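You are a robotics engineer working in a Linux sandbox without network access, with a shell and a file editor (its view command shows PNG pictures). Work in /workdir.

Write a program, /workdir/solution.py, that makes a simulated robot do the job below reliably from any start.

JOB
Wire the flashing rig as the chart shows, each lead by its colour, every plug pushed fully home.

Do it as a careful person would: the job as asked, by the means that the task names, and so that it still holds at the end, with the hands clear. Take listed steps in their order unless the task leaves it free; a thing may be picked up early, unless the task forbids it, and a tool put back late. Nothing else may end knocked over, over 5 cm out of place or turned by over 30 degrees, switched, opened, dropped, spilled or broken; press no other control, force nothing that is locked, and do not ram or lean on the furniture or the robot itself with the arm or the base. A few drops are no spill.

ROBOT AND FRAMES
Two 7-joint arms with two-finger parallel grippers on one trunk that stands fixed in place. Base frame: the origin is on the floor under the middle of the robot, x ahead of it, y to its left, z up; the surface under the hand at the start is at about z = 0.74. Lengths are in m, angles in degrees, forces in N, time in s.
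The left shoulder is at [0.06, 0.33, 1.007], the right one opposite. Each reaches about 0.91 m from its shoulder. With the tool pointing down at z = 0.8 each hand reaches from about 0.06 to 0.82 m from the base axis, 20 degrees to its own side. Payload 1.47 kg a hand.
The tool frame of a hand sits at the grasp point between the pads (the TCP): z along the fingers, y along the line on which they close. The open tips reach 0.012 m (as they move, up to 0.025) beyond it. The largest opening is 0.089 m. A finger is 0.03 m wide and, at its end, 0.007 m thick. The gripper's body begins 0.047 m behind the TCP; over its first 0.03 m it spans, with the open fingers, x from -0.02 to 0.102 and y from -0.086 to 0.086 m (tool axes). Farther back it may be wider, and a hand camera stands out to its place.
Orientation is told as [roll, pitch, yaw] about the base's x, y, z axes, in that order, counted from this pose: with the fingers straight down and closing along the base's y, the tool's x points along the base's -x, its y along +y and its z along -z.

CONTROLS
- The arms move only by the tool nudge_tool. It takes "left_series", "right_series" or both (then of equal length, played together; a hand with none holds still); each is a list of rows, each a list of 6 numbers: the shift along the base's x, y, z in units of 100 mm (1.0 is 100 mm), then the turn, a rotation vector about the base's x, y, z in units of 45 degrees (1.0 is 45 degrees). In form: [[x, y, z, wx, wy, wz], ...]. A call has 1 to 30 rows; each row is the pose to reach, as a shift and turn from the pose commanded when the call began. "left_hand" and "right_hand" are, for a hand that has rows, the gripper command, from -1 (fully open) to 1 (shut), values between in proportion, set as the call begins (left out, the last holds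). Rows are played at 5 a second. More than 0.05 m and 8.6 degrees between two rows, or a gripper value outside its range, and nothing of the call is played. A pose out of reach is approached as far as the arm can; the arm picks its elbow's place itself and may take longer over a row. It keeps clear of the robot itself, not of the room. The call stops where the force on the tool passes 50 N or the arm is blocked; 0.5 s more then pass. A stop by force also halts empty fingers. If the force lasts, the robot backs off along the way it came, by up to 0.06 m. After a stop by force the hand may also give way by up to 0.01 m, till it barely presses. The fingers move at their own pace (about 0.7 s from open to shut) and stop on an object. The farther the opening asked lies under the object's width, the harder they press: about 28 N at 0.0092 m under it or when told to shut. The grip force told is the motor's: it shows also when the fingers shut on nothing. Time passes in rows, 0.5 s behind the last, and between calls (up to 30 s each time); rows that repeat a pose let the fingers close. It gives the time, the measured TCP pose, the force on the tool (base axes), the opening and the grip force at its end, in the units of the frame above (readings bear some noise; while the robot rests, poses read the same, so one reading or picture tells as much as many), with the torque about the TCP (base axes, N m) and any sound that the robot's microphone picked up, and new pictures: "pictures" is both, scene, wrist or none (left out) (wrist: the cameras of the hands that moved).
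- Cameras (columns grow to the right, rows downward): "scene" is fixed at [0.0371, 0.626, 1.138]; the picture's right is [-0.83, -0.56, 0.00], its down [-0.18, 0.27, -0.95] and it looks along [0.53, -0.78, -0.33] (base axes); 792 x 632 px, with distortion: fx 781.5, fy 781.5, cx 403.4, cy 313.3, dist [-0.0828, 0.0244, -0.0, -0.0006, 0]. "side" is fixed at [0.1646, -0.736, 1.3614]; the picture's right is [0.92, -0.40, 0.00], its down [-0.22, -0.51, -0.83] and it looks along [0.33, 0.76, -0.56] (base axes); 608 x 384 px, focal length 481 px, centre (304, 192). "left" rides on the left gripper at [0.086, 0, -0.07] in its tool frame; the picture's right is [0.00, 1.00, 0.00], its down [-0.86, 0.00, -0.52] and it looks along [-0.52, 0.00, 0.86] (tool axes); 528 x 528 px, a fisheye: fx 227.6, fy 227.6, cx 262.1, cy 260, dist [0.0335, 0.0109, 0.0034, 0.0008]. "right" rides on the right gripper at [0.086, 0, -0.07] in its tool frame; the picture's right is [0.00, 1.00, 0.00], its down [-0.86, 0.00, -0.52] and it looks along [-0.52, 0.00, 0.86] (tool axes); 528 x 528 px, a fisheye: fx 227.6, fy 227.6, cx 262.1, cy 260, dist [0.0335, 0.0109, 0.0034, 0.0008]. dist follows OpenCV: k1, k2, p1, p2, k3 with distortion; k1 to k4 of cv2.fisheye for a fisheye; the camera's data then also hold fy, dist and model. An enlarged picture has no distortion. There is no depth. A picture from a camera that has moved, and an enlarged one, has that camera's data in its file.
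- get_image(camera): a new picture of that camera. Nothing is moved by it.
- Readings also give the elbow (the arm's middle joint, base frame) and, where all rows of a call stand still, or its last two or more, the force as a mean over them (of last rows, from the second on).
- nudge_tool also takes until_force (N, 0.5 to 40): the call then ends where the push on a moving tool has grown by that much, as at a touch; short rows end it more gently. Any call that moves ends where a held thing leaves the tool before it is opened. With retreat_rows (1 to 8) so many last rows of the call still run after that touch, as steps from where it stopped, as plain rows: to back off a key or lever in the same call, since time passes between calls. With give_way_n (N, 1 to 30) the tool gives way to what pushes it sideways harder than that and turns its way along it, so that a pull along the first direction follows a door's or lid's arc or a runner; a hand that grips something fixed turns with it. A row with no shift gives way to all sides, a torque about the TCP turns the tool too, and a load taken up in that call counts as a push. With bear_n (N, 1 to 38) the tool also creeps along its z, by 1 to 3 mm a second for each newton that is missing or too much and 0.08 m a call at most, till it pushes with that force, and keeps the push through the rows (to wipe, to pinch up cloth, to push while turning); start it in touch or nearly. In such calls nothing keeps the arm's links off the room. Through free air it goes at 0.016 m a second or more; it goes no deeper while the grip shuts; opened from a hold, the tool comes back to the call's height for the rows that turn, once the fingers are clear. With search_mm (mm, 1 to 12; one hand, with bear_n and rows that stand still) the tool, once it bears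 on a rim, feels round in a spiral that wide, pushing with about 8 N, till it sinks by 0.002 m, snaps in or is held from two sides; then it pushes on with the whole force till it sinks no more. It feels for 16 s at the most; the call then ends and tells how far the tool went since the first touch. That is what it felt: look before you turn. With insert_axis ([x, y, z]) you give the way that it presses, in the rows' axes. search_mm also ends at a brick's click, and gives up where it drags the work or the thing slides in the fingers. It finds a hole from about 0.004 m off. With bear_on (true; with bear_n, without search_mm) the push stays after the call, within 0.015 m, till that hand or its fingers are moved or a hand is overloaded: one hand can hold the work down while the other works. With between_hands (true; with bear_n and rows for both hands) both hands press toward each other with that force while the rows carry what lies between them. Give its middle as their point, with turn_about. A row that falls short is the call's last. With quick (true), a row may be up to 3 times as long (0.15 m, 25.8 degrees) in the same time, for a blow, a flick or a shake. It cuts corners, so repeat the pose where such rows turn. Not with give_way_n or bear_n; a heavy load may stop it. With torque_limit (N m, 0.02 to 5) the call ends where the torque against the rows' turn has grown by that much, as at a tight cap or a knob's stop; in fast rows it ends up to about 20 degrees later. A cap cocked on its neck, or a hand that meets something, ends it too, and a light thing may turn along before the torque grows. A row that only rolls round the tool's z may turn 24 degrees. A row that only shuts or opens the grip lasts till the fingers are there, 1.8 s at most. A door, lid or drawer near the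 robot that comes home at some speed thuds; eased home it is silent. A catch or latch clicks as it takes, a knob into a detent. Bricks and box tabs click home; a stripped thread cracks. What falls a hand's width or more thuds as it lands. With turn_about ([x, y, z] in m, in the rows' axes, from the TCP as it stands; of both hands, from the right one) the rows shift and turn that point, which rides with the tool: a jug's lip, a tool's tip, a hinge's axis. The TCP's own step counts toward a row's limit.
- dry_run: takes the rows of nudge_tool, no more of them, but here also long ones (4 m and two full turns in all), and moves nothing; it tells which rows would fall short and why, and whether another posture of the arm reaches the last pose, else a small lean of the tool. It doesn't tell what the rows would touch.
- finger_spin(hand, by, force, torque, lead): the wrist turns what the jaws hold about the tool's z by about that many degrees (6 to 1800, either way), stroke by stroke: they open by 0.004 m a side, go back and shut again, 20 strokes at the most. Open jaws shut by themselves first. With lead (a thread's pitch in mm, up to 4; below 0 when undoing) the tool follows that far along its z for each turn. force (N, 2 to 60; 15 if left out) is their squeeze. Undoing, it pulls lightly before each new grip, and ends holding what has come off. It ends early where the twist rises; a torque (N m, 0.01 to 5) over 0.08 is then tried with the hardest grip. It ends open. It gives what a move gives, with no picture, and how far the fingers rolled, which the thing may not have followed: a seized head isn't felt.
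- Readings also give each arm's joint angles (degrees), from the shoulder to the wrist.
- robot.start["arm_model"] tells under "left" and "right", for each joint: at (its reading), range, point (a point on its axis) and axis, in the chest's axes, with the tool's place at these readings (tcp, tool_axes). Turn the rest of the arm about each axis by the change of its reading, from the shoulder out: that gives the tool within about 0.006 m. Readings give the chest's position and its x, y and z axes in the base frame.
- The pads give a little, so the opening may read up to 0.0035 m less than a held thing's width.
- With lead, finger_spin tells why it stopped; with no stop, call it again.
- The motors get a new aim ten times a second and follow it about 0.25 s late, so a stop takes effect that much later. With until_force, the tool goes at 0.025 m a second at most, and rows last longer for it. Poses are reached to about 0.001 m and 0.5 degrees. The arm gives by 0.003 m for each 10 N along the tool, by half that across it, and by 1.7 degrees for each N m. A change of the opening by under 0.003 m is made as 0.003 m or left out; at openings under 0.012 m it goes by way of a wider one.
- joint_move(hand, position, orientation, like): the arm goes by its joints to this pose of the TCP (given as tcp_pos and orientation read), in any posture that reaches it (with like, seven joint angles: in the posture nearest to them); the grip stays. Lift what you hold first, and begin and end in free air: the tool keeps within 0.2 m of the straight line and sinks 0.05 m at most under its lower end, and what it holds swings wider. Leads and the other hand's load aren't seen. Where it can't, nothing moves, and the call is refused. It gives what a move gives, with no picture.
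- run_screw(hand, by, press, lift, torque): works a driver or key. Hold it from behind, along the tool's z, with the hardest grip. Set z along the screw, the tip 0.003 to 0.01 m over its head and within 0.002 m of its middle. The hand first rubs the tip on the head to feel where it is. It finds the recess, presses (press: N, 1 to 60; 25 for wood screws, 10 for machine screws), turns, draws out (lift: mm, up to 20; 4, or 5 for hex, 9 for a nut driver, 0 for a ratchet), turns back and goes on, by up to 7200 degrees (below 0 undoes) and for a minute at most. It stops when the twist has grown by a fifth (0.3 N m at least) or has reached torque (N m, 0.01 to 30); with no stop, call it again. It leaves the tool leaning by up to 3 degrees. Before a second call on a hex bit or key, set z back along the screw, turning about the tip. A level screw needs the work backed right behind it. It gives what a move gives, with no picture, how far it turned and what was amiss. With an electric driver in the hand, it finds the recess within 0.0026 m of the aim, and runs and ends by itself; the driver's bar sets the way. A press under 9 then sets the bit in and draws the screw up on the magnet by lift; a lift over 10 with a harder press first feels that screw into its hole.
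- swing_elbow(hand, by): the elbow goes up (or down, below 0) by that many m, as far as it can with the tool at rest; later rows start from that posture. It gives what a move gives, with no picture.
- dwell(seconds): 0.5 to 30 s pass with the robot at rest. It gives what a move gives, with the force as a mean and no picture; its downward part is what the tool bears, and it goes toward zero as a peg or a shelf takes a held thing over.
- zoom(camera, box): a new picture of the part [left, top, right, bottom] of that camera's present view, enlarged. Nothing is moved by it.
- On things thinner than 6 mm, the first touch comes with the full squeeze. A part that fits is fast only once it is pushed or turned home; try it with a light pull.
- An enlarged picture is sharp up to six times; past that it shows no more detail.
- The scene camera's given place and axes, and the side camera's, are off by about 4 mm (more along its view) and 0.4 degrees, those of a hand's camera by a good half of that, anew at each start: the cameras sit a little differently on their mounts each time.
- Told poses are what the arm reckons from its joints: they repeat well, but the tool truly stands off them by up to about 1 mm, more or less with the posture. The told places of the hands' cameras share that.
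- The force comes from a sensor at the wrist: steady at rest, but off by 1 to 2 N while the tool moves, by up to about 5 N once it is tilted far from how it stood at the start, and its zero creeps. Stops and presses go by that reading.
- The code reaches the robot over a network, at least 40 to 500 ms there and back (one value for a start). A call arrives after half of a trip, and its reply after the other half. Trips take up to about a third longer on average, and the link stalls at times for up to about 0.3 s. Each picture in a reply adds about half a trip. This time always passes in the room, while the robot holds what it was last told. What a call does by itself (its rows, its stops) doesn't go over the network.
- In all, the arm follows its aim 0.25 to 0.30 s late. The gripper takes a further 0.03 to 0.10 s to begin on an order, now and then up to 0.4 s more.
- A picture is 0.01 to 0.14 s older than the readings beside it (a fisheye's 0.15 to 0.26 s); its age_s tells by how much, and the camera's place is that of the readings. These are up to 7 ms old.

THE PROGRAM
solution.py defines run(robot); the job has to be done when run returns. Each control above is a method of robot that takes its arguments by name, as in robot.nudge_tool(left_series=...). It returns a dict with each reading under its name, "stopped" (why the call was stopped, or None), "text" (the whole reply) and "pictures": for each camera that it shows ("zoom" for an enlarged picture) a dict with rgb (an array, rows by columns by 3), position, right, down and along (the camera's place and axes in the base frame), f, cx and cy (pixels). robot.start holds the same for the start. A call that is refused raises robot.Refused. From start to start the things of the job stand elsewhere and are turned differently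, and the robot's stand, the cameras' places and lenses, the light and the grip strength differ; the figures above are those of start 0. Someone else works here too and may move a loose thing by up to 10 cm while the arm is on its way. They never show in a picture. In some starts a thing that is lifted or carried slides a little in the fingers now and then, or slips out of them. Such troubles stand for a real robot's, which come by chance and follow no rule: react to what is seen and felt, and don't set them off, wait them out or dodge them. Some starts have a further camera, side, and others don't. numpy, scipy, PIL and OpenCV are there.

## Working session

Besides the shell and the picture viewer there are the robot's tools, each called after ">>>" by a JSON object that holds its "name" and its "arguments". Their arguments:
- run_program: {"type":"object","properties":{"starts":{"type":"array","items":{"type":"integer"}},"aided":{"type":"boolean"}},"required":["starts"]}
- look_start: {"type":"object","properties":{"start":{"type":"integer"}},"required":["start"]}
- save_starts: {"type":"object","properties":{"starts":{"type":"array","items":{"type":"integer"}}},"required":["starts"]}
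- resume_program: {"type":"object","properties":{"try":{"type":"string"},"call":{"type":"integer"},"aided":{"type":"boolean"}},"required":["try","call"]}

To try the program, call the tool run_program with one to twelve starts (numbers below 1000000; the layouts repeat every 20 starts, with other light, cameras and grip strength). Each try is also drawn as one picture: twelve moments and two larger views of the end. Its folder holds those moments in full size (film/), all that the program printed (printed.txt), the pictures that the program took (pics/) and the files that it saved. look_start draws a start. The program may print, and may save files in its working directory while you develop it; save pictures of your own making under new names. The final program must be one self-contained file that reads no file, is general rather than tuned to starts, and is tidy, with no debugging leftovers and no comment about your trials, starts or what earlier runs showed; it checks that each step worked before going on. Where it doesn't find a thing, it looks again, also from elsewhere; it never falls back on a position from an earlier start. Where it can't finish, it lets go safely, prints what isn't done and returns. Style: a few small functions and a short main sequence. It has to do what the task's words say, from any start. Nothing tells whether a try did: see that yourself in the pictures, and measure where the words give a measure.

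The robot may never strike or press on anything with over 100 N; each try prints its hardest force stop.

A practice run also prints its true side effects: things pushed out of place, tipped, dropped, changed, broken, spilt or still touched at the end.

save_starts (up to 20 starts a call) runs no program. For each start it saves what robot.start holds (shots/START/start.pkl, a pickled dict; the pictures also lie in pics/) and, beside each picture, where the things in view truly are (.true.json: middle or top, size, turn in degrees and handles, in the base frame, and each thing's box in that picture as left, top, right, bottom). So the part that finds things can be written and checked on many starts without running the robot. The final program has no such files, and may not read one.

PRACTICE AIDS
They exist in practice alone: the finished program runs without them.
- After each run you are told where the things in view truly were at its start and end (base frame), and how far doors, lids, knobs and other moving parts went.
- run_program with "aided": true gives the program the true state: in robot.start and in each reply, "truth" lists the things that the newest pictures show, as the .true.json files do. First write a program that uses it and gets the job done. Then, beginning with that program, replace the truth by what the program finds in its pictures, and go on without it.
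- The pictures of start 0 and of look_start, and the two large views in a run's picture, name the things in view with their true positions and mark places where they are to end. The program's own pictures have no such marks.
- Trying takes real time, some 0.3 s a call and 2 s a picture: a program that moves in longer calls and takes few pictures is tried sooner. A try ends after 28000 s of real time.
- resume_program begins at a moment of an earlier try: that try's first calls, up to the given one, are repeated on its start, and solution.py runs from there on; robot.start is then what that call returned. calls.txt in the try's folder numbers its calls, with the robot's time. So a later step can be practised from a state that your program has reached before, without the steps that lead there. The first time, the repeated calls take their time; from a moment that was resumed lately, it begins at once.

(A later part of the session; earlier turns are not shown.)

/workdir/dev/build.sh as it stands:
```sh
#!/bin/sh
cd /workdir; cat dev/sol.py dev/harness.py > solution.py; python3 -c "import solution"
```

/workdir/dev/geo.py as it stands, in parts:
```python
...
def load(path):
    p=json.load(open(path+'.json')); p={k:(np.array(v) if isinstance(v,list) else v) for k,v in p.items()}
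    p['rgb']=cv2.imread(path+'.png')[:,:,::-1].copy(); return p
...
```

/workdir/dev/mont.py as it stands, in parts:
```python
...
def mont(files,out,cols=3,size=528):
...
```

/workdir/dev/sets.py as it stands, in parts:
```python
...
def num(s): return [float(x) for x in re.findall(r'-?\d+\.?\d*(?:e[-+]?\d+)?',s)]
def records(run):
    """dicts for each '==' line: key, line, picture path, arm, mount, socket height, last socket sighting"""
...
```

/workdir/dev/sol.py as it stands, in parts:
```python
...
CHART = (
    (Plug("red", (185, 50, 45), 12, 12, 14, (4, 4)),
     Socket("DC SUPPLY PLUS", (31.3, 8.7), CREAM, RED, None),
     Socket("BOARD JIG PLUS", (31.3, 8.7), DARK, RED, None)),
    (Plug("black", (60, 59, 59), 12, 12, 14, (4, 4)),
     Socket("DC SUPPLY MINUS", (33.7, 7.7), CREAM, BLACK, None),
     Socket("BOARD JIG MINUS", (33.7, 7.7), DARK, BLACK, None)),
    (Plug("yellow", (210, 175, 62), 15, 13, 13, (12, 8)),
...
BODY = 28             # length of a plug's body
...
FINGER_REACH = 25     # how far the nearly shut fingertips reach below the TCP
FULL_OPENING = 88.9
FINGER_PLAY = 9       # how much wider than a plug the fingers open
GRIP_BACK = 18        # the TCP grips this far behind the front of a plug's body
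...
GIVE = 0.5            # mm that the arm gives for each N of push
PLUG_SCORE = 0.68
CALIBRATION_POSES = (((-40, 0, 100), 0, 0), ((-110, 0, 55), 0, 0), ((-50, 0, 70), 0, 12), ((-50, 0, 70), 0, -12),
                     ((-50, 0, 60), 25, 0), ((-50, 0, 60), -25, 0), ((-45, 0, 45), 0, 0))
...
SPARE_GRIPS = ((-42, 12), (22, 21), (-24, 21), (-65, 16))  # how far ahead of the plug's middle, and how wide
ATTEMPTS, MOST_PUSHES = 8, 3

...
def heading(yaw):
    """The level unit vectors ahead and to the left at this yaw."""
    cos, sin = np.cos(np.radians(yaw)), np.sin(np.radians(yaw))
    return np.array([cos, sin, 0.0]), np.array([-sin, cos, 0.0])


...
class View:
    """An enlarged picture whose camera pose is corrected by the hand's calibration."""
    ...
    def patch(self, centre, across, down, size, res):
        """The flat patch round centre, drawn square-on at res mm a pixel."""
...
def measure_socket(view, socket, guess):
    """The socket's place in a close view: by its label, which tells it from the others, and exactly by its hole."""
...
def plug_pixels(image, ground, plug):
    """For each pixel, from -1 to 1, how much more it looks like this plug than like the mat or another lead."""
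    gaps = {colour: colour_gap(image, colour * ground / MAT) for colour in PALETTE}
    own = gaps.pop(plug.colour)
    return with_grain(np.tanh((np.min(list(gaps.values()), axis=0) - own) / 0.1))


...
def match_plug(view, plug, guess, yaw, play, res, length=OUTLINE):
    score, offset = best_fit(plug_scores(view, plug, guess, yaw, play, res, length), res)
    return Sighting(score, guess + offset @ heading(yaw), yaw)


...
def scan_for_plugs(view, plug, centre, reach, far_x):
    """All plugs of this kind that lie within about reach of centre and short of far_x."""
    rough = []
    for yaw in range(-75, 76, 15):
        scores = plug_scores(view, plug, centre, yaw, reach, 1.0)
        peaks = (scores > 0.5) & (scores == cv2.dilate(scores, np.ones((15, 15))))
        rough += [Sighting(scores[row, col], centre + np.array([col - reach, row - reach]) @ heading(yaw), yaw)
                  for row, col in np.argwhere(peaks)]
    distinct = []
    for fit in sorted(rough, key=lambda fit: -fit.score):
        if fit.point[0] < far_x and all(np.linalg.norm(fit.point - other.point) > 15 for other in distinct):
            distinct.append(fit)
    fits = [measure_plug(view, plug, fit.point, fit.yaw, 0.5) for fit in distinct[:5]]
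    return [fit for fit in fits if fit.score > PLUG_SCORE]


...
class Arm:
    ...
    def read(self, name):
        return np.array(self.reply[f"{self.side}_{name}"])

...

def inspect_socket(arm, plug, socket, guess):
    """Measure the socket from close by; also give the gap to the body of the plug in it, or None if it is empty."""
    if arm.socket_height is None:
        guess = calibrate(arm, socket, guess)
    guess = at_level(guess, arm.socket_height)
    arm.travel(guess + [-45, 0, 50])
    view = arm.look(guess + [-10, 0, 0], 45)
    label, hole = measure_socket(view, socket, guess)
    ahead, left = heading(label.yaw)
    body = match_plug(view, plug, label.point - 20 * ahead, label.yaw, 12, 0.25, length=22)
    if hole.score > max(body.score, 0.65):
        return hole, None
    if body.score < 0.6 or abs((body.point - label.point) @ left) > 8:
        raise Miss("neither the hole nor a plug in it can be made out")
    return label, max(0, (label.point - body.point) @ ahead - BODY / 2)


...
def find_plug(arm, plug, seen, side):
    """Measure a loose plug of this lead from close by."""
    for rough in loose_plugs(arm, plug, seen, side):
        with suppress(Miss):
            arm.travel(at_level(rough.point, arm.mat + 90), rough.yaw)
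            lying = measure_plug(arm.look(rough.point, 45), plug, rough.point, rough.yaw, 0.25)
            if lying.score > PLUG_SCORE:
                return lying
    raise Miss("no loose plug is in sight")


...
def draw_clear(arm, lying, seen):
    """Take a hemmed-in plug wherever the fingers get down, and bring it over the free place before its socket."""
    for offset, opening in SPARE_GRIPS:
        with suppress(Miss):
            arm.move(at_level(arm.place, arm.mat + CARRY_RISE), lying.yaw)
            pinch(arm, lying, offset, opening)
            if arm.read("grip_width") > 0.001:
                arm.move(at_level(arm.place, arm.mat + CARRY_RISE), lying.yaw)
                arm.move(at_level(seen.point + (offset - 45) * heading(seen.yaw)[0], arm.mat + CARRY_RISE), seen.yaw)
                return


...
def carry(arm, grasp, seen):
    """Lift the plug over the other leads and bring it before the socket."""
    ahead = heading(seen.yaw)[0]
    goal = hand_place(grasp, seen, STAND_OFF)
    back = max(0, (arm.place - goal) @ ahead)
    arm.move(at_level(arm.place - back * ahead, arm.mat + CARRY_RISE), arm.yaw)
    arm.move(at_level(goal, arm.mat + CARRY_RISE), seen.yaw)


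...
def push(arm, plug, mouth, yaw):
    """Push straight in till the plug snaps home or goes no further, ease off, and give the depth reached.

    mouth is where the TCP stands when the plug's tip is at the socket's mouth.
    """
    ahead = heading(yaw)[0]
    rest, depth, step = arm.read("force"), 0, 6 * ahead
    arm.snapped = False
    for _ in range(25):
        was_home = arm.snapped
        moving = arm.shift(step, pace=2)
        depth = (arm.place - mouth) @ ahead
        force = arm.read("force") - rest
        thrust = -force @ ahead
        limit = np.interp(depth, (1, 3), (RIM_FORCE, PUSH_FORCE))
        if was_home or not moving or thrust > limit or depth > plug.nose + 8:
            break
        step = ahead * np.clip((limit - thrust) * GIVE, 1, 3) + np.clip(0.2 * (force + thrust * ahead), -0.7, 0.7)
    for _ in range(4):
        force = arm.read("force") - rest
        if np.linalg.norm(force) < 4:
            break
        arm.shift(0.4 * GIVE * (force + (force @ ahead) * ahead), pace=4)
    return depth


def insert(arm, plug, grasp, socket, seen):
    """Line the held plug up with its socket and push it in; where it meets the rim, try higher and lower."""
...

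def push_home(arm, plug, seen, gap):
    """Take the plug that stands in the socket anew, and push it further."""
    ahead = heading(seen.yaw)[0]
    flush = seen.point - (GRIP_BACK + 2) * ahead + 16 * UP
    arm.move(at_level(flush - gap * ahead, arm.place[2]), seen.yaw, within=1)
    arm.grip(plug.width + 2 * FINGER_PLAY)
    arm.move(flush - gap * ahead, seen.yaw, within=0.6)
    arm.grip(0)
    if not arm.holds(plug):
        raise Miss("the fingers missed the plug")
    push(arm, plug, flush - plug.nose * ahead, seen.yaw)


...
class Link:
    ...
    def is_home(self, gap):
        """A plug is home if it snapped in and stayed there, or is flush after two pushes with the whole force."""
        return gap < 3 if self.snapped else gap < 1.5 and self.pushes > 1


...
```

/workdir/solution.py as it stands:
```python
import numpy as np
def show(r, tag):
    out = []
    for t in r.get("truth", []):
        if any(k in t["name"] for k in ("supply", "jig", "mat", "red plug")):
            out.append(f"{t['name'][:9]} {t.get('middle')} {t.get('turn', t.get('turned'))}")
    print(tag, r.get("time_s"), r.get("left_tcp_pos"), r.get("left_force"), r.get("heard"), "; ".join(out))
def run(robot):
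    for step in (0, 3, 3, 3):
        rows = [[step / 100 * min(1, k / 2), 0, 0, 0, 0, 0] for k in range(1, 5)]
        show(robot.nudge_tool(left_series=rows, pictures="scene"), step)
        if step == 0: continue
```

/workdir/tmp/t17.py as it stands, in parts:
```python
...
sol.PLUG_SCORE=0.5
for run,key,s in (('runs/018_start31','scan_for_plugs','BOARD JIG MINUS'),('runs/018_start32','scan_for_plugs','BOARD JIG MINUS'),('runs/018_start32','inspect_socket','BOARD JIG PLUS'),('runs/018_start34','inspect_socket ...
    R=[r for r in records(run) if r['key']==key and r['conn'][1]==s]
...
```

```bash
cd /workdir; grep -n -A14 ">> push_home black" runs/019_start32/log.txt | sed -n 1,40p | cut -c1-190; for s in 31 32 34; do grep -A32 ">> draw_clear" runs/019_start$s/log.txt | awk '/== draw_clear/{print "--";p=0} /^>> draw_clear/{p=1} p&&/_hand/{print}' | sed 's/.*_hand/hand/' | cut -c1-100; done; cat > tmp/m1.py <<'E'
import sys; sys.path.insert(0,'dev')
from sets import *; from mont import mont
import sol, cv2
from sol import *
ims=[]
plug=CHART[1][0]; socket=CHART[1][2]
for run in ('runs/019_start31','runs/018_start34'):
  R=records(run)
  for r in [r for r in R if r['key']=='inspect_socket' and r['conn'][1]=='BOARD JIG MINUS' and 'None' not in r['line']][:3]:
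    print(r['path'],r['line'])
    v=View(load(r['path']),r['mount']); pt,yaw=r['seen']; a,l=heading(yaw)
    im=v.patch(pt-25*a,a,l,(80,40),0.2)
    px=plug_pixels(im,v.ground,plug)
    im=np.vstack([np.uint8(im[...,::-1]),np.dstack([np.uint8(np.clip(127+120*px,0,255))]*3)])
    im=np.ascontiguousarray(im); cv2.line(im,(185,0),(185,400),(0,255,0),1); cv2.line(im,(325,0),(325,400),(0,255,0),1)
    ims.append(im)
mont(ims,'tmp/a.png',3,400)
E
python3 tmp/m1.py
```

```text
344:>> push_home black
345-   250 nudge l t=415.0 [17.1, 0.1, 0.0, -0.1, 0.1, 0.3] {'until_force': 8} p [413.5, 190.9, 820.7] o [0.1, -0.1, 0.3] F [0.1, -0.3, 0.2] w 0.0887 q7 -133.9  
346-   251 nudge l t=416.6 [0.0, 0.0, 0.0, 0.0, 0.0, 0.0] {'left_hand': 0.33} p [413.5, 190.9, 820.7] o [0.1, -0.1, 0.3] F [-0.1, -0.3, 0.3] w 0.0296 q7 -133.9  
347-   252 nudge l t=419.0 [-0.1, 0.0, -33.6, -0.1, 0.1, -0.2] {'until_force': 8} p [413.0, 191.7, 787.0] o [-0.1, 0.4, 0.2] F [0.0, -0.1, 0.3] w 0.0296 q7 -132.9  
348-   253 nudge l t=420.2 [0.4, -0.8, 0.1, 0.1, -0.4, -0.1] {'until_force': 8} p [413.3, 190.6, 787.2] o [0.1, -0.1, 0.2] F [0.1, -0.1, 0.2] w 0.0296 q7 -132.4  
349-   254 nudge l t=421.6 [0.0, 0.0, 0.0, 0.0, 0.0, 0.0] {'left_hand': 1.0} p [413.1, 190.3, 787.2] o [0.1, -0.1, 0.1] F [-0.6, -1.2, 0.1] w 0.0119 q7 -132.5  
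350->> push black
351-   255 nudge l t=423.2 [6.0, 0.0, 0.0, 0.0, 0.0, 0.0]  p [414.2, 190.3, 787.0] o [-0.1, 0.3, 0.0] F [-12.9, 1.1, 8.0] w 0.0119 q7 -132.8  
352-   256 nudge l t=424.6 [3.0, 0.5, 0.7, 0.0, 0.0, 0.0]  p [415.1, 190.2, 787.2] o [-0.1, 0.6, -0.1] F [-16.8, 1.0, 7.6] w 0.0119 q7 -133.0  
353-   257 nudge l t=426.1 [3.0, 0.4, 0.7, 0.0, 0.0, 0.0]  p [416.9, 190.5, 787.2] o [-0.1, 0.8, -0.3] F [-17.1, -0.5, 6.9] w 0.0119 q7 -133.2  
354-   258 nudge l t=427.5 [3.0, 0.1, 0.7, 0.0, 0.0, 0.0]  p [417.3, 190.4, 787.4] o [0.1, 1.1, -0.4] F [-22.1, 0.3, 8.5] w 0.0119 q7 -133.3  
355-   259 nudge l t=428.9 [3.0, 0.3, 0.7, 0.0, 0.0, 0.0]  p [417.9, 190.4, 787.5] o [0.0, 1.4, -0.5] F [-24.5, -0.8, 6.8] w 0.0119 q7 -133.6  
356-   260 nudge l t=430.3 [3.0, 0.1, 0.7, 0.0, 0.0, 0.0]  p [418.3, 190.4, 787.6] o [0.0, 1.7, -0.6] F [-31.1, -0.4, 10.0] w 0.0119 q7 -133.7  
357-   261 nudge l t=431.8 [3.0, 0.2, 0.7, 0.0, 0.0, 0.0]  p [418.9, 190.3, 787.6] o [0.1, 2.1, -0.6] F [-34.5, -0.4, 9.2] w 0.0119 q7 -133.8  
358-   262 nudge l t=433.2 [3.0, 0.2, 0.7, 0.0, 0.0, 0.0]  p [419.8, 190.4, 787.8] o [0.2, 2.7, -0.7] F [-37.5, 0.0, 8.5] w 0.0119 q7 -134.1  
--
380:>> push_home black
381-   279 nudge l t=459.6 [25.1, -0.5, 0.0, 0.0, 0.1, -0.1] {'until_force': 8} p [421.3, 190.6, 821.5] o [0.0, -0.1, 0.0] F [-0.1, 0.0, 0.2] w 0.0887 q7 -138.6  
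382-   280 nudge l t=461.2 [0.0, 0.0, 0.0, 0.0, 0.0, 0.0] {'left_hand': 0.33} p [421.2, 190.8, 821.4] o [-0.1, 0.3, 0.0] F [0.1, -0.2, 0.4] w 0.0296 q7 -138.9  
383-   281 nudge l t=463.6 [-0.3, 0.2, -34.3, 0.1, -0.3, -0.1] {'until_force': 8} p [420.3, 190.9, 787.0] o [0.1, -0.1, 0.0] F [0.3, -0.1, 0.2] w 0.0296 q7 -135.7  
384-   282 nudge l t=465.3 [0.0, 0.0, 0.0, 0.0, 0.0, 0.0] {'left_hand': 1.0} p [420.4, 190.1, 787.3] o [0.0, -0.1, -0.1] F [0.3, -2.6, 0.4] w 0.0119 q7 -135.8  
385->> push black
386-   283 nudge l t=466.9 [6.0, -0.0, 0.0, 0.0, 0.0, 0.0]  p [420.6, 189.9, 787.2] o [0.4, 0.3, -0.2] F [-14.5, 0.9, 12.3] w 0.0119 q7 -135.6  
387-   284 nudge l t=468.3 [3.0, 0.7, 0.7, 0.0, 0.0, 0.0]  p [420.9, 189.9, 787.2] o [0.3, 0.7, -0.4] F [-18.2, -0.6, 11.8] w 0.0119 q7 -135.8  
388-   285 nudge l t=469.7 [3.0, 0.4, 0.7, 0.0, 0.0, 0.0]  p [421.4, 190.1, 787.0] o [0.3, 1.0, -0.5] F [-21.0, -0.3, 10.8] w 0.0119 q7 -135.9  
389-   286 nudge l t=471.2 [3.0, 0.5, 0.7, 0.0, 0.0, 0.0]  p [422.2, 190.3, 786.7] o [0.3, 1.4, -0.7] F [-25.1, -2.6, 10.0] w 0.0119 q7 -136.2  
390-   287 nudge l t=472.6 [3.0, -0.0, 0.7, 0.0, 0.0, 0.0]  p [422.7, 190.3, 786.4] o [0.3, 1.7, -0.7] F [-28.2, -2.7, 8.9] w 0.0119 q7 -136.2  
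391-   288 nudge l t=474.0 [3.0, -0.0, 0.7, 0.0, 0.0, 0.0]  p [423.3, 190.4, 786.4] o [0.5, 2.2, -0.7] F [-32.1, 0.2, 10.1] w 0.0119 q7 -136.1  
392-   289 nudge l t=475.4 [3.0, 0.5, 0.7, 0.0, 0.0, 0.0]  p [423.7, 190.2, 786.3] o [0.5, 2.7, -0.8] F [-36.7, -1.7, 11.7] w 0.0119 q7 -136.3  
393-   290 nudge l t=476.9 [2.5, 0.2, 0.7, 0.0, 0.0, 0.0]  p [430.4, 190.2, 785.9] o [0.1, 1.5, -0.5] F [-32.5, -1.0, 9.2] w 0.0119 q7 -135.6  
394-   291 nudge l t=478.3 [3.0, 0.3, 0.7, 0.0, 0.0, 0.0]  p [430.9, 190.4, 785.9] o [0.0, 1.1, -0.5] F [-36.0, -1.6, 5.5] w 0.0119 q7 -135.5  
hand': 0.73} p [504.2, 207.2, 811.2] o [0.2, 0.2, -1.2] F [0.1, 0.1, -0.3] w 0.0119 q7 -136.0  
hand': 0.53} p [466.1, 207.2, 811.6] o [0.1, 0.1, -1.3] F [0.1, 0.0, -0.1] w 0.0208 q7 -135.1  
hand': 0.53} p [530.2, 206.3, 811.3] o [-0.3, 0.0, -1.3] F [-1.2, 0.2, 1.3] w 0.0208 q7 -136.4  
hand': 0.64} p [484.2, 207.4, 811.2] o [0.1, 0.3, -1.2] F [-0.1, 0.1, 0.1] w 0.0159 q7 -134.7  
hand': 1.0} p [444.2, 208.9, 773.5] o [-0.3, 0.0, -1.3] F [-0.1, 0.1, 0.2] w 0.0027 q7 -130.6  
--
hand': 0.73} p [510.5, 108.3, 811.9] o [0.1, 0.0, -13.3] F [-0.1, 0.1, 0.3] w 0.0116 q7 -135.8  
hand': 1.0} p [474.4, 119.4, 773.2] o [0.1, 0.0, -13.3] F [-0.4, 0.3, 0.6] w 0.0032 q7 -131.2  
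--
hand': 0.73} p [399.1, 124.0, 811.3] o [0.0, -0.1, -5.3] F [0.0, -0.2, 0.4] w 0.0122 q7 -127.5  
hand': 0.53} p [362.0, 128.0, 810.5] o [0.0, -0.1, -5.3] F [-0.2, -0.1, 0.4] w 0.0211 q7 -125.7  
hand': 0.53} p [425.1, 122.0, 810.8] o [-0.3, 0.3, -5.3] F [0.1, -0.3, 0.1] w 0.0211 q7 -129.6  
hand': 0.64} p [379.5, 126.4, 811.1] o [0.0, 0.0, -5.4] F [0.3, -0.3, 0.2] w 0.0163 q7 -130.4  
--
hand': 0.73} p [399.6, 125.2, 810.5] o [0.0, 0.2, -6.1] F [0.0, 0.0, 0.6] w 0.0116 q7 -129.2  
hand': 0.53} p [362.1, 127.9, 811.2] o [0.1, -0.1, -5.6] F [-0.2, 0.2, 0.7] w 0.0207 q7 -127.6  
hand': 1.0} p [425.4, 121.8, 773.4] o [0.1, 0.0, -6.1] F [0.4, -0.5, 0.1] w 0.0119 q7 -127.1  
--
hand': 0.73} p [406.8, 95.7, 810.8] o [0.1, -0.2, -4.5] F [0.4, 0.1, 0.3] w 0.0119 q7 -129.6  
hand': 1.0} p [368.9, 98.7, 777.3] o [-0.1, 0.3, -4.5] F [0.2, 0.0, 0.0] w 0.0031 q7 -125.9  
--
hand': 0.73} p [404.0, -11.8, 811.1] o [0.1, 0.3, -10.4] F [-0.3, 0.3, -1.6] w 0.0116 q7 -111.6  
hand': 1.0} p [367.0, -4.2, 776.5] o [0.2, 0.3, -10.3] F [-0.4, 0.3, -1.4] w 0.0032 q7 -105.7  
--
runs/019_start31/pics/449_zoom == inspect_socket black BOARD JIG MINUS [S(0.89,[559.8 167.6 771.7],-3.5), 1.86]
runs/019_start31/pics/788_zoom == inspect_socket black BOARD JIG MINUS [S(0.90,[566.5 166.9 771.7],-1.2), 3.75]
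runs/019_start31/pics/813_zoom == inspect_socket black BOARD JIG MINUS [S(0.88,[569.1 167.5 771.7],-1.9), 3.42]
runs/018_start34/pics/356_zoom == inspect_socket black BOARD JIG MINUS [S(0.89,[444.8  17.6 771.9],-0.5), 0.97]
runs/018_start34/pics/385_zoom == inspect_socket black BOARD JIG MINUS [S(0.88,[446.9  20.  771.9],-1.7), 1.44]
runs/018_start34/pics/419_zoom == inspect_socket black BOARD JIG MINUS [S(0.88,[448.7  24.  771.9],-3.1), 1.42]
```

View /workdir/tmp/a.png

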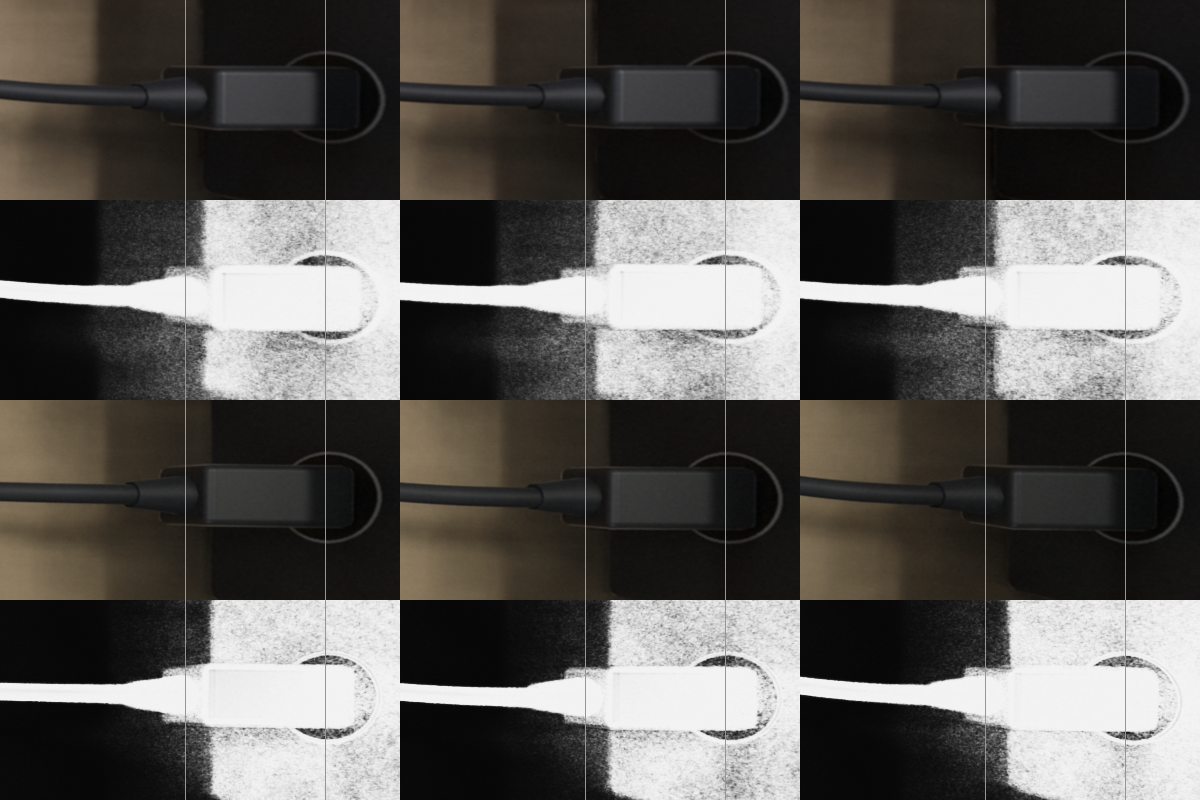

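```bash
cd /workdir; cat > tmp/t18.py <<'E'
import sys; sys.path.insert(0,'dev')
from sets import *; import sol; from sol import *
from multiprocessing import Pool
from collections import defaultdict
cv2.setNumThreads(1)
P={p.name:p for p,*_ in CHART}; S={s.name:s for s in SOCKETS}
LS=(22,19,17)
def job(r):
    plug=P[r['conn'][0]]; socket=S[r['conn'][1]]; view=View(load(r['path']),r['mount'])
    pt,yaw=r['seen']; ahead,left=heading(yaw); out=[]
    for L in LS:
        body=match_plug(view,plug,pt-20*ahead,yaw,12,0.25,length=L)
        out+=[body.score,(pt-body.point)@ahead-14]
    kind='empty' if 'None' in r['line'] else 'full' if num(r['line'])[-1]<5 else 'part'
    return (kind,socket.name if kind=='full' else plug.name),out,r['path']
if __name__=='__main__':
    R=[r for run in sys.argv[1:] for r in records(run) if r['key']=='inspect_socket' and r['line'][0]=='=']
    O=defaultdict(list)
    with Pool(2) as p:
        for k,a,path in p.map(job,R):
            O[k].append(a)
            if k[0]=='part': print(path,k,np.round(a,2))
    for k in sorted(O):
        a=np.array(O[k]); print(k[0],k[1].ljust(17),len(a),' | '.join(f"{lo:.2f} {hi:.2f}" for lo,hi in zip(a.min(0),a.max(0))))
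E
time python3 tmp/t18.py runs/017_* runs/018_* runs/019_*
```

```text
runs/018_start32/pics/301_zoom ('part', 'black') [ 0.92 11.47  0.92 11.57  0.92 11.54]
runs/018_start32/pics/336_zoom ('part', 'black') [0.93 9.45 0.93 9.6  0.93 9.5 ]
runs/018_start32/pics/367_zoom ('part', 'black') [0.94 5.75 0.93 5.74 0.93 5.82]
runs/018_start34/pics/605_zoom ('part', 'yellow') [0.87 7.53 0.87 7.8  0.87 7.66]
runs/018_start34/pics/863_zoom ('part', 'black') [ 0.8   3.21  0.86  0.25  0.9  -1.21]
runs/018_start34/pics/895_zoom ('part', 'black') [ 0.79  3.97  0.85  0.74  0.9  -1.16]
runs/018_start34/pics/910_zoom ('part', 'black') [ 0.8   3.56  0.86  0.57  0.91 -1.17]
runs/018_start34/pics/926_zoom ('part', 'black') [ 0.79  3.6   0.85  0.93  0.9  -0.95]
runs/018_start34/pics/941_zoom ('part', 'black') [ 0.8   3.79  0.86  0.59  0.91 -1.11]
runs/018_start34/pics/956_zoom ('part', 'black') [ 0.78  3.92  0.84  0.85  0.89 -1.12]
runs/018_start34/pics/970_zoom ('part', 'black') [ 0.8  -1.25  0.86 -1.15  0.91 -1.28]
runs/018_start35/pics/521_zoom ('part', 'yellow') [ 0.96 14.    0.95 14.    0.95 14.  ]
runs/018_start35/pics/535_zoom ('part', 'yellow') [ 0.96 13.94  0.95 13.94  0.95 13.95]
runs/018_start35/pics/551_zoom ('part', 'yellow') [ 0.96 14.05  0.95 14.06  0.94 14.06]
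runs/018_start35/pics/564_zoom ('part', 'yellow') [ 0.96 13.95  0.95 13.95  0.95 13.95]
runs/018_start35/pics/581_zoom ('part', 'yellow') [ 0.97 13.03  0.96 13.03  0.95 13.03]
runs/018_start35/pics/1065_zoom ('part', 'yellow') [0.97 7.9  0.97 7.89 0.96 7.87]
runs/019_start32/pics/289_zoom ('part', 'black') [ 0.94 10.38  0.93 10.41  0.92 10.4 ]
runs/019_start32/pics/320_zoom ('part', 'black') [0.95 5.62 0.94 5.62 0.93 5.65]
runs/019_start34/pics/457_zoom ('part', 'yellow') [0.96 8.39 0.96 8.39 0.96 8.37]
runs/019_start35/pics/427_zoom ('part', 'yellow') [ 0.96 13.41  0.95 13.41  0.95 13.47]
empty black             77 0.27 0.86 | -6.00 18.00 | 0.25 0.85 | -6.00 18.00 | 0.26 0.85 | -4.24 18.00
empty red               60 0.03 0.72 | 1.17 18.00 | 0.03 0.71 | 1.50 18.00 | 0.03 0.69 | -1.72 18.00
empty white             35 0.16 0.68 | -6.00 18.00 | 0.19 0.65 | -6.00 18.00 | 0.20 0.63 | -6.00 18.00
empty yellow            37 0.03 0.82 | -6.00 18.00 | 0.03 0.81 | -5.73 18.00 | 0.03 0.79 | -6.00 18.00
full BOARD JIG DATA    27 0.96 0.97 | -1.51 0.51 | 0.96 0.97 | -1.52 0.49 | 0.96 0.97 | -1.53 0.49
full BOARD JIG MINUS   30 0.80 0.94 | -1.37 4.40 | 0.87 0.96 | -3.72 1.39 | 0.90 0.96 | -5.08 -0.35
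full BOARD JIG PLUS    25 0.93 0.97 | -1.41 0.10 | 0.94 0.97 | -1.47 -0.08 | 0.94 0.97 | -1.47 -0.14
full COMPUTER TOOL     30 0.93 0.97 | -2.37 0.54 | 0.92 0.97 | -2.30 0.56 | 0.92 0.97 | -1.74 0.57
full DC SUPPLY MINUS   28 0.91 0.95 | -6.00 2.91 | 0.91 0.95 | -6.00 2.93 | 0.89 0.95 | -6.00 2.96
full DC SUPPLY PLUS    30 0.97 0.98 | -1.69 -0.31 | 0.96 0.97 | -1.69 -0.32 | 0.96 0.97 | -1.69 -0.32
full SERVICE BOX HOST  30 0.92 0.98 | -1.50 -0.02 | 0.91 0.97 | -1.30 0.54 | 0.90 0.97 | -1.29 0.62
full SERVICE BOX JIG   30 0.96 0.97 | -1.14 0.31 | 0.96 0.97 | -1.16 0.31 | 0.96 0.97 | -1.17 0.29
part black             12 0.78 0.95 | -1.25 11.47 | 0.84 0.94 | -1.15 11.57 | 0.89 0.93 | -1.28 11.54
part yellow            9 0.87 0.97 | 7.53 14.05 | 0.87 0.97 | 7.80 14.06 | 0.87 0.96 | 7.66 14.06
real	0m9.212s
user	0m17.392s
sys	0m0.224s
```

```bash
cd /workdir; cat > tmp/t18.py <<'E'
import sys; sys.path.insert(0,'dev')
from sets import *; import sol; from sol import *
from multiprocessing import Pool
from collections import defaultdict
cv2.setNumThreads(1)
P={p.name:p for p,*_ in CHART}; S={s.name:s for s in SOCKETS}
def job(r):
    plug=P[r['conn'][0]]; socket=S[r['conn'][1]]; view=View(load(r['path']),r['mount'])
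    pt,yaw=r['seen']; ahead,left=heading(yaw)
    label,hole=measure_socket(view,socket,pt)
    body=match_plug(view,plug,pt-20*ahead,yaw,12,0.25,length=17)
    out=[hole.score,body.score,(pt-body.point)@ahead-14,(pt-body.point)@left]
    kind='empty' if 'None' in r['line'] else 'full' if out[2]<1.5 else 'part'
    return (kind,socket.name),out,r['path']
if __name__=='__main__':
    R=[r for run in sys.argv[1:] for r in records(run) if r['key']=='inspect_socket' and r['line'][0]=='=']
    O=defaultdict(list)
    with Pool(2) as p:
        for k,a,path in p.map(job,R):
            O[k].append(a)
            if k[0]=='part' or (k[0]=='empty' and a[1]>0.75) or (k[0]=='full' and a[2]<-3): print(path,k,np.round(a,2))
    for k in sorted(O):
        a=np.array(O[k]); print(k[0],k[1].ljust(17),len(a),' | '.join(f"{lo:.2f} {hi:.2f}" for lo,hi in zip(a.min(0),a.max(0))))
E
time python3 tmp/t18.py runs/017_* runs/018_* runs/019_* | awk '!/018_start31.*empty/'
```

```text
runs/017_start25/pics/187_zoom ('full', 'DC SUPPLY MINUS') [ 0.61  0.92 -3.1   0.52]
runs/017_start27/pics/196_zoom ('full', 'DC SUPPLY MINUS') [ 0.64  0.89 -6.    0.58]
runs/017_start27/pics/244_zoom ('full', 'BOARD JIG MINUS') [ 0.46  0.9  -5.08  0.23]
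runs/017_start27/pics/462_zoom ('full', 'DC SUPPLY MINUS') [ 0.64  0.9  -6.    0.75]
runs/018_start32/pics/301_zoom ('part', 'DC SUPPLY MINUS') [ 0.82  0.92 11.54  3.96]
runs/018_start32/pics/336_zoom ('part', 'DC SUPPLY MINUS') [ 0.78  0.93  9.5  -0.98]
runs/018_start32/pics/367_zoom ('part', 'DC SUPPLY MINUS') [0.77 0.93 5.82 1.4 ]
runs/018_start32/pics/397_zoom ('part', 'DC SUPPLY MINUS') [ 0.7   0.94  2.96 -0.02]
runs/018_start32/pics/513_zoom ('empty', 'BOARD JIG MINUS') [ 0.93  0.75 13.52  6.23]
runs/018_start32/pics/922_zoom ('part', 'DC SUPPLY MINUS') [0.66 0.94 1.54 0.82]
runs/018_start32/pics/959_zoom ('empty', 'BOARD JIG MINUS') [ 0.94  0.75 18.    7.18]
runs/018_start32/pics/1021_zoom ('empty', 'BOARD JIG MINUS') [ 0.93  0.75 18.    7.34]
runs/018_start34/pics/605_zoom ('part', 'BOARD JIG DATA') [0.38 0.87 7.66 3.84]
runs/018_start35/pics/521_zoom ('part', 'BOARD JIG DATA') [ 0.51  0.95 14.   -0.51]
runs/018_start35/pics/535_zoom ('part', 'BOARD JIG DATA') [4.900e-01 9.500e-01 1.395e+01 1.000e-02]
runs/018_start35/pics/551_zoom ('part', 'BOARD JIG DATA') [ 0.5   0.94 14.06 -0.39]
runs/018_start35/pics/564_zoom ('part', 'BOARD JIG DATA') [ 0.52  0.95 13.95 -0.49]
runs/018_start35/pics/581_zoom ('part', 'BOARD JIG DATA') [ 0.48  0.95 13.03 -0.51]
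runs/018_start35/pics/1065_zoom ('part', 'BOARD JIG DATA') [0.44 0.96 7.87 0.32]
runs/019_start31/pics/342_zoom ('full', 'DC SUPPLY MINUS') [ 0.63  0.91 -4.68  0.1 ]
runs/019_start32/pics/289_zoom ('part', 'DC SUPPLY MINUS') [ 0.77  0.92 10.4   1.65]
runs/019_start32/pics/320_zoom ('part', 'DC SUPPLY MINUS') [ 0.76  0.93  5.65 -0.33]
runs/019_start34/pics/457_zoom ('part', 'BOARD JIG DATA') [0.49 0.96 8.37 0.34]
runs/019_start35/pics/292_zoom ('full', 'DC SUPPLY MINUS') [ 0.59  0.91 -4.19  0.77]
runs/019_start35/pics/328_zoom ('empty', 'BOARD JIG MINUS') [ 0.92  0.76 18.    9.45]
runs/019_start35/pics/427_zoom ('part', 'BOARD JIG DATA') [ 0.49  0.95 13.47  0.41]
runs/019_start35/pics/442_zoom ('empty', 'BOARD JIG DATA') [ 0.91  0.79 18.    0.47]
runs/019_start35/pics/671_zoom ('full', 'DC SUPPLY MINUS') [ 0.6   0.92 -4.56  0.57]
empty BOARD JIG DATA    20 0.91 0.96 | 0.03 0.79 | 1.00 18.00 | -7.46 7.62
empty BOARD JIG MINUS   48 0.87 0.95 | 0.26 0.85 | -4.24 18.00 | -12.00 12.00
empty BOARD JIG PLUS    43 0.90 0.93 | 0.03 0.69 | -1.72 18.00 | -12.00 0.61
empty COMPUTER TOOL     16 0.80 0.95 | 0.20 0.63 | -6.00 18.00 | -6.21 11.21
empty DC SUPPLY MINUS   29 0.93 0.94 | 0.31 0.73 | -3.94 18.00 | -9.37 11.05
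empty DC SUPPLY PLUS    17 0.91 0.92 | 0.03 0.67 | -1.70 18.00 | -12.00 0.21
empty SERVICE BOX HOST  19 0.94 0.97 | 0.20 0.48 | -5.29 18.00 | -9.01 12.00
empty SERVICE BOX JIG   17 0.92 0.97 | 0.04 0.67 | -6.00 18.00 | -10.79 10.75
full BOARD JIG DATA    27 0.18 0.22 | 0.96 0.97 | -1.53 0.49 | -1.19 -0.08
full BOARD JIG MINUS   37 0.41 0.56 | 0.89 0.96 | -5.08 -0.35 | -0.34 1.05
full BOARD JIG PLUS    25 0.43 0.58 | 0.94 0.97 | -1.47 -0.14 | -0.48 0.81
full COMPUTER TOOL     30 0.08 0.24 | 0.92 0.97 | -1.74 0.57 | 0.02 0.68
full DC SUPPLY MINUS   26 0.58 0.65 | 0.89 0.95 | -6.00 1.12 | 0.10 1.41
full DC SUPPLY PLUS    30 0.50 0.55 | 0.96 0.97 | -1.69 -0.32 | -0.27 0.34
full SERVICE BOX HOST  30 0.14 0.25 | 0.90 0.97 | -1.29 0.62 | -1.85 0.14
full SERVICE BOX JIG   30 0.08 0.16 | 0.96 0.97 | -1.17 0.29 | -0.07 1.27
part BOARD JIG DATA    9 0.38 0.52 | 0.87 0.96 | 7.66 14.06 | -0.51 3.84
part DC SUPPLY MINUS   7 0.66 0.82 | 0.92 0.94 | 1.54 11.54 | -0.98 3.96
real	0m29.859s
user	0m58.087s
sys	0m0.184s
```

```bash
cd /workdir; sed -n '359,378p;394,416p' runs/019_start32/log.txt | grep -v zoom | cut -c1-200
```

```text
   263 nudge l t=434.6 [2.6, 0.3, 0.7, 0.0, 0.0, 0.0]  p [421.8, 190.7, 787.3] o [0.1, 3.0, -0.9] F [-36.9, -1.4, 5.2] w 0.0119 q7 -134.3  
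   264 nudge l t=436.0 [2.8, -0.0, 0.7, 0.0, 0.0, 0.0]  p [423.1, 190.4, 786.9] o [0.2, 3.1, -0.9] F [-38.3, -1.0, 6.8] w 0.0119 q7 -134.2  
   265 nudge l t=437.5 [2.2, 0.1, 0.7, 0.0, 0.0, 0.0]  p [423.4, 190.3, 786.9] o [0.2, 3.2, -0.9] F [-38.6, -1.0, 6.8] w 0.0119 q7 -134.2  
   266 nudge l t=438.9 [2.0, 0.1, 0.7, 0.0, 0.0, 0.0]  p [424.3, 190.4, 786.7] o [0.2, 3.4, -0.9] F [-38.5, -0.5, 6.5] w 0.0119 q7 -134.3  
   267 nudge l t=440.3 [2.1, 0.2, 0.7, 0.0, 0.0, 0.0]  p [424.6, 190.4, 786.7] o [0.2, 3.5, -1.0] F [-38.1, -1.3, 5.3] w 0.0119 q7 -134.3  
   268 nudge l t=441.7 [2.2, -0.0, 0.7, 0.0, 0.0, 0.0]  p [426.1, 190.5, 786.7] o [0.3, 3.7, -1.1] F [-36.9, -2.9, 3.4] w 0.0119 q7 -134.4  
   269 nudge l t=443.4 [2.8, -0.3, 0.7, 0.0, 0.0, 0.0]  p [427.0, 190.3, 786.3] o [0.4, 3.9, -1.1] F [-37.0, -3.0, 2.3] w 0.0119 q7 -134.3  
   270 nudge l t=444.8 [2.8, -0.3, 0.4, 0.0, 0.0, 0.0]  p [427.5, 190.2, 786.3] o [0.4, 4.0, -1.1] F [-38.9, -1.6, 6.6] w 0.0119 q7 -134.4  
   271 nudge l t=446.5 [1.8, -0.1, 0.7, 0.0, 0.0, 0.0]  p [429.3, 190.4, 786.2] o [0.0, 2.9, -0.8] F [-4.5, 0.7, 3.1] w 0.0119 q7 -134.4 stopped in row 3 (left hand): the force on the tool passed its 
   272 nudge l t=447.7 [-1.6, 0.4, 0.6, 0.0, 0.0, 0.0]  p [429.3, 190.4, 786.2] o [0.0, 2.9, -0.9] F [0.5, -2.9, 0.3] w 0.0119 q7 -134.5  
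== push black 19.51
== push_home black None
   273 nudge l t=449.1 [0.0, 0.0, 0.0, 0.0, 0.0, 0.0] {'left_hand': 0.53} p [428.1, 191.1, 786.4] o [0.0, 2.9, -0.9] F [0.1, -0.2, 0.1] w 0.0207 q7 -134.6  
   274 nudge l t=451.4 [0.0, 0.0, 78.6, 0.0, 0.0, 0.0]  p [428.7, 190.7, 864.6] o [0.0, 2.9, -0.9] F [0.1, -0.3, 0.0] w 0.0207 q7 -139.8  
   275 nudge l t=453.2 [0.0, 0.0, 0.0, 0.0, 0.0, 0.0] {'left_hand': -1.0} p [428.7, 190.7, 864.5] o [0.0, 2.9, -0.9] F [-0.2, -0.1, -0.1] w 0.0887 q7 -139.8  
   276 nudge l t=454.6 [-32.5, 0.6, 0.5, -0.0, -2.9, 0.9]  p [396.3, 191.6, 865.6] o [0.4, 0.0, 0.0] F [0.2, -0.1, 0.4] w 0.0887 q7 -132.2  
   277 nudge l t=457.4 [-0.1, -0.3, -44.5, -0.4, 0.0, 0.0] {'until_force': 8} p [395.8, 191.5, 821.1] o [0.0, -0.1, 0.0] F [-0.1, 0.0, 0.3] w 0.0887 q7 -134.5  
== measure_socket DC SUPPLY MINUS [S(0.88,[446.5 190.9 771.1],-0.1), S(0.76,[446.3 190.3 771.1],-0.1)]
== rear black S(0.95,[426.9 191.2 771.1],-0.1) gap 5.61
   291 nudge l t=478.3 [3.0, 0.3, 0.7, 0.0, 0.0, 0.0]  p [430.9, 190.4, 785.9] o [0.0, 1.1, -0.5] F [-36.0, -1.6, 5.5] w 0.0119 q7 -135.5  
   292 nudge l t=479.7 [2.8, 0.2, 0.7, 0.0, 0.0, 0.0]  p [431.3, 190.7, 786.0] o [0.0, 1.0, -0.5] F [-37.6, -2.7, 4.2] w 0.0119 q7 -135.4  
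   293 nudge l t=481.1 [2.1, -0.0, 0.7, 0.0, 0.0, 0.0]  p [431.6, 190.7, 786.2] o [0.1, 1.1, -0.5] F [-38.7, -3.2, 4.6] w 0.0119 q7 -135.4  
   294 nudge l t=482.4 [1.5, -0.1, 0.7, 0.0, 0.0, 0.0]  p [431.8, 190.7, 786.1] o [0.1, 1.1, -0.6] F [-41.2, -1.8, 6.8] w 0.0119 q7 -135.3  
   295 nudge l t=483.7 [1.0, 0.1, 0.7, 0.0, 0.0, 0.0]  p [432.1, 190.7, 786.3] o [0.1, 1.2, -0.6] F [-41.7, -1.2, 7.3] w 0.0119 q7 -135.4  
   296 nudge l t=485.8 [-16.8, 0.3, 1.4, 0.0, 0.0, 0.0]  p [432.9, 191.1, 789.6] o [-0.2, 1.6, -0.7] F [-7.0, -7.0, -12.0] w 0.0119 q7 -137.2  
   297 nudge l t=487.0 [-2.9, -0.9, -2.5, 0.0, 0.0, 0.0]  p [431.6, 192.2, 788.4] o [-0.1, 1.3, -0.6] F [-3.8, -4.8, -11.4] w 0.0119 q7 -136.9  
   298 nudge l t=488.2 [-1.6, -0.4, -2.4, 0.0, 0.0, 0.0]  p [431.1, 191.7, 786.3] o [-0.1, 0.9, -0.3] F [-3.4, -3.5, -10.0] w 0.0119 q7 -136.1  
   299 nudge l t=489.5 [-1.5, -0.2, -2.1, 0.0, 0.0, 0.0]  p [431.0, 191.7, 786.2] o [-0.1, 0.7, -0.2] F [-3.4, -2.7, -5.2] w 0.0119 q7 -135.8  
== push black 19.63
== push_home black None
   300 nudge l t=491.3 [0.0, 0.0, 0.0, 0.0, 0.0, 0.0] {'left_hand': 0.53} p [431.0, 191.7, 786.2] o [-0.1, 0.7, -0.3] F [0.2, 0.1, 0.0] w 0.0207 q7 -135.8  
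   301 nudge l t=493.5 [0.0, 0.0, 78.8, 0.0, 0.0, 0.0]  p [434.4, 192.5, 868.5] o [-0.2, 0.0, 0.1] F [0.1, -0.1, 0.7] w 0.0207 q7 -139.6  
   302 nudge l t=495.4 [0.0, 0.0, 0.0, 0.0, 0.0, 0.0] {'left_hand': -1.0} p [434.4, 192.5, 868.5] o [-0.2, 0.0, 0.1] F [0.1, 0.0, 0.5] w 0.0884 q7 -139.6  
   303 nudge l t=496.8 [-38.2, -1.2, -3.5, 0.2, 0.0, -0.1]  p [396.4, 191.6, 865.1] o [-0.2, 0.0, 0.1] F [0.0, 0.2, 0.3] w 0.0884 q7 -133.7  
   304 nudge l t=499.6 [-0.2, -0.3, -44.0, 0.2, 0.0, -0.1] {'until_force': 8} p [396.0, 191.4, 820.4] o [0.2, 0.0, 0.0] F [0.1, 0.1, 0.4] w 0.0884 q7 -136.9  
== measure_socket DC SUPPLY MINUS [S(0.87,[448.7 191.1 771.1],-0.0), S(0.65,[448.7 190.5 771.1],-0.0)]
== rear black S(0.94,[433.8 190.3 771.1],-0.0) gap 0.88
== inspect_socket black DC SUPPLY MINUS [S(0.87,[448.7 191.1 771.1],-0.0), 0.88]
== connect black DC SUPPLY MINUS True
>> connect black BOARD JIG MINUS
   306 nudge l t=501.4 [0.0, 0.0, 44.6, 0.0, 0.0, 0.0]  p [396.2, 191.2, 865.5] o [0.2, 0.0, 0.0] F [0.1, -0.3, 0.6] w 0.0884 q7 -134.1  
```

```bash
cd /workdir; python3 - <<'E'
s=open('dev/sol.py').read()
def rep(a,b):
    global s
    assert s.count(a)==1,(s.count(a),a)
    s=s.replace(a,b)
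rep("0.25, length=22)\n    if hole.score > max(body.score, 0.65):","0.25, length=17)\n    if hole.score > np.clip(body.score, 0.65, 0.85):")
rep("    return label, max(0, (label.point - body.point) @ ahead - BODY / 2)","    return label, (label.point - body.point) @ ahead - BODY / 2")
rep("else gap < 1.5 and self.pushes > 1","else gap < 0 and self.pushes > 1")
rep("ATTEMPTS, MOST_PUSHES = 8, 3","ATTEMPTS, MOST_PUSHES = 8, 4")
rep("push_home(arm, plug, seen, gap)\n            link","push_home(arm, plug, seen, max(gap, 0))\n            link")
rep("            if lying.score > PLUG_SCORE:\n","            if lying.score > 0.6:\n")
rep("PLUG_SCORE = 0.68\n","")
rep("if fit.score > PLUG_SCORE]","if fit.score > 0.68]")
rep('''    for offset, opening in SPARE_GRIPS:
        with suppress(Miss):
''','''    ahead = heading(seen.yaw)[0]
    for offset, opening in SPARE_GRIPS:
        offset = min(offset, (seen.point - lying.point) @ ahead - HAND_FRONT)
        with suppress(Miss):
''')
rep("(offset - 45) * heading(seen.yaw)[0]","(offset - 45) * ahead")
rep("FULL_OPENING = 88.9\n","HAND_FRONT = 22       # room that the hand needs ahead of the TCP\nFULL_OPENING = 88.9\n")
rep("if was_home or not moving or thrust > limit or","if was_home or not moving or np.linalg.norm(force) > limit or")
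open('dev/sol.py','w').write(s)
E
sh dev/build.sh; sed -n '/^def push(/,/^def insert/p' dev/sol.py
```

```text
def push(arm, plug, mouth, yaw):
    """Push straight in till the plug snaps home or goes no further, ease off, and give the depth reached.

    mouth is where the TCP stands when the plug's tip is at the socket's mouth.
    """
    ahead = heading(yaw)[0]
    rest, depth, step = arm.read("force"), 0, 6 * ahead
    arm.snapped = False
    for _ in range(25):
        was_home = arm.snapped
        moving = arm.shift(step, pace=2)
        depth = (arm.place - mouth) @ ahead
        force = arm.read("force") - rest
        thrust = -force @ ahead
        limit = np.interp(depth, (1, 3), (RIM_FORCE, PUSH_FORCE))
        if was_home or not moving or np.linalg.norm(force) > limit or depth > plug.nose + 8:
            break
        step = ahead * np.clip((limit - thrust) * GIVE, 1, 3) + np.clip(0.2 * (force + thrust * ahead), -0.7, 0.7)
    for _ in range(4):
        force = arm.read("force") - rest
        if np.linalg.norm(force) < 4:
            break
        arm.shift(0.4 * GIVE * (force + (force @ ahead) * ahead), pace=4)
    return depth


def insert(arm, plug, grasp, socket, seen):
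```

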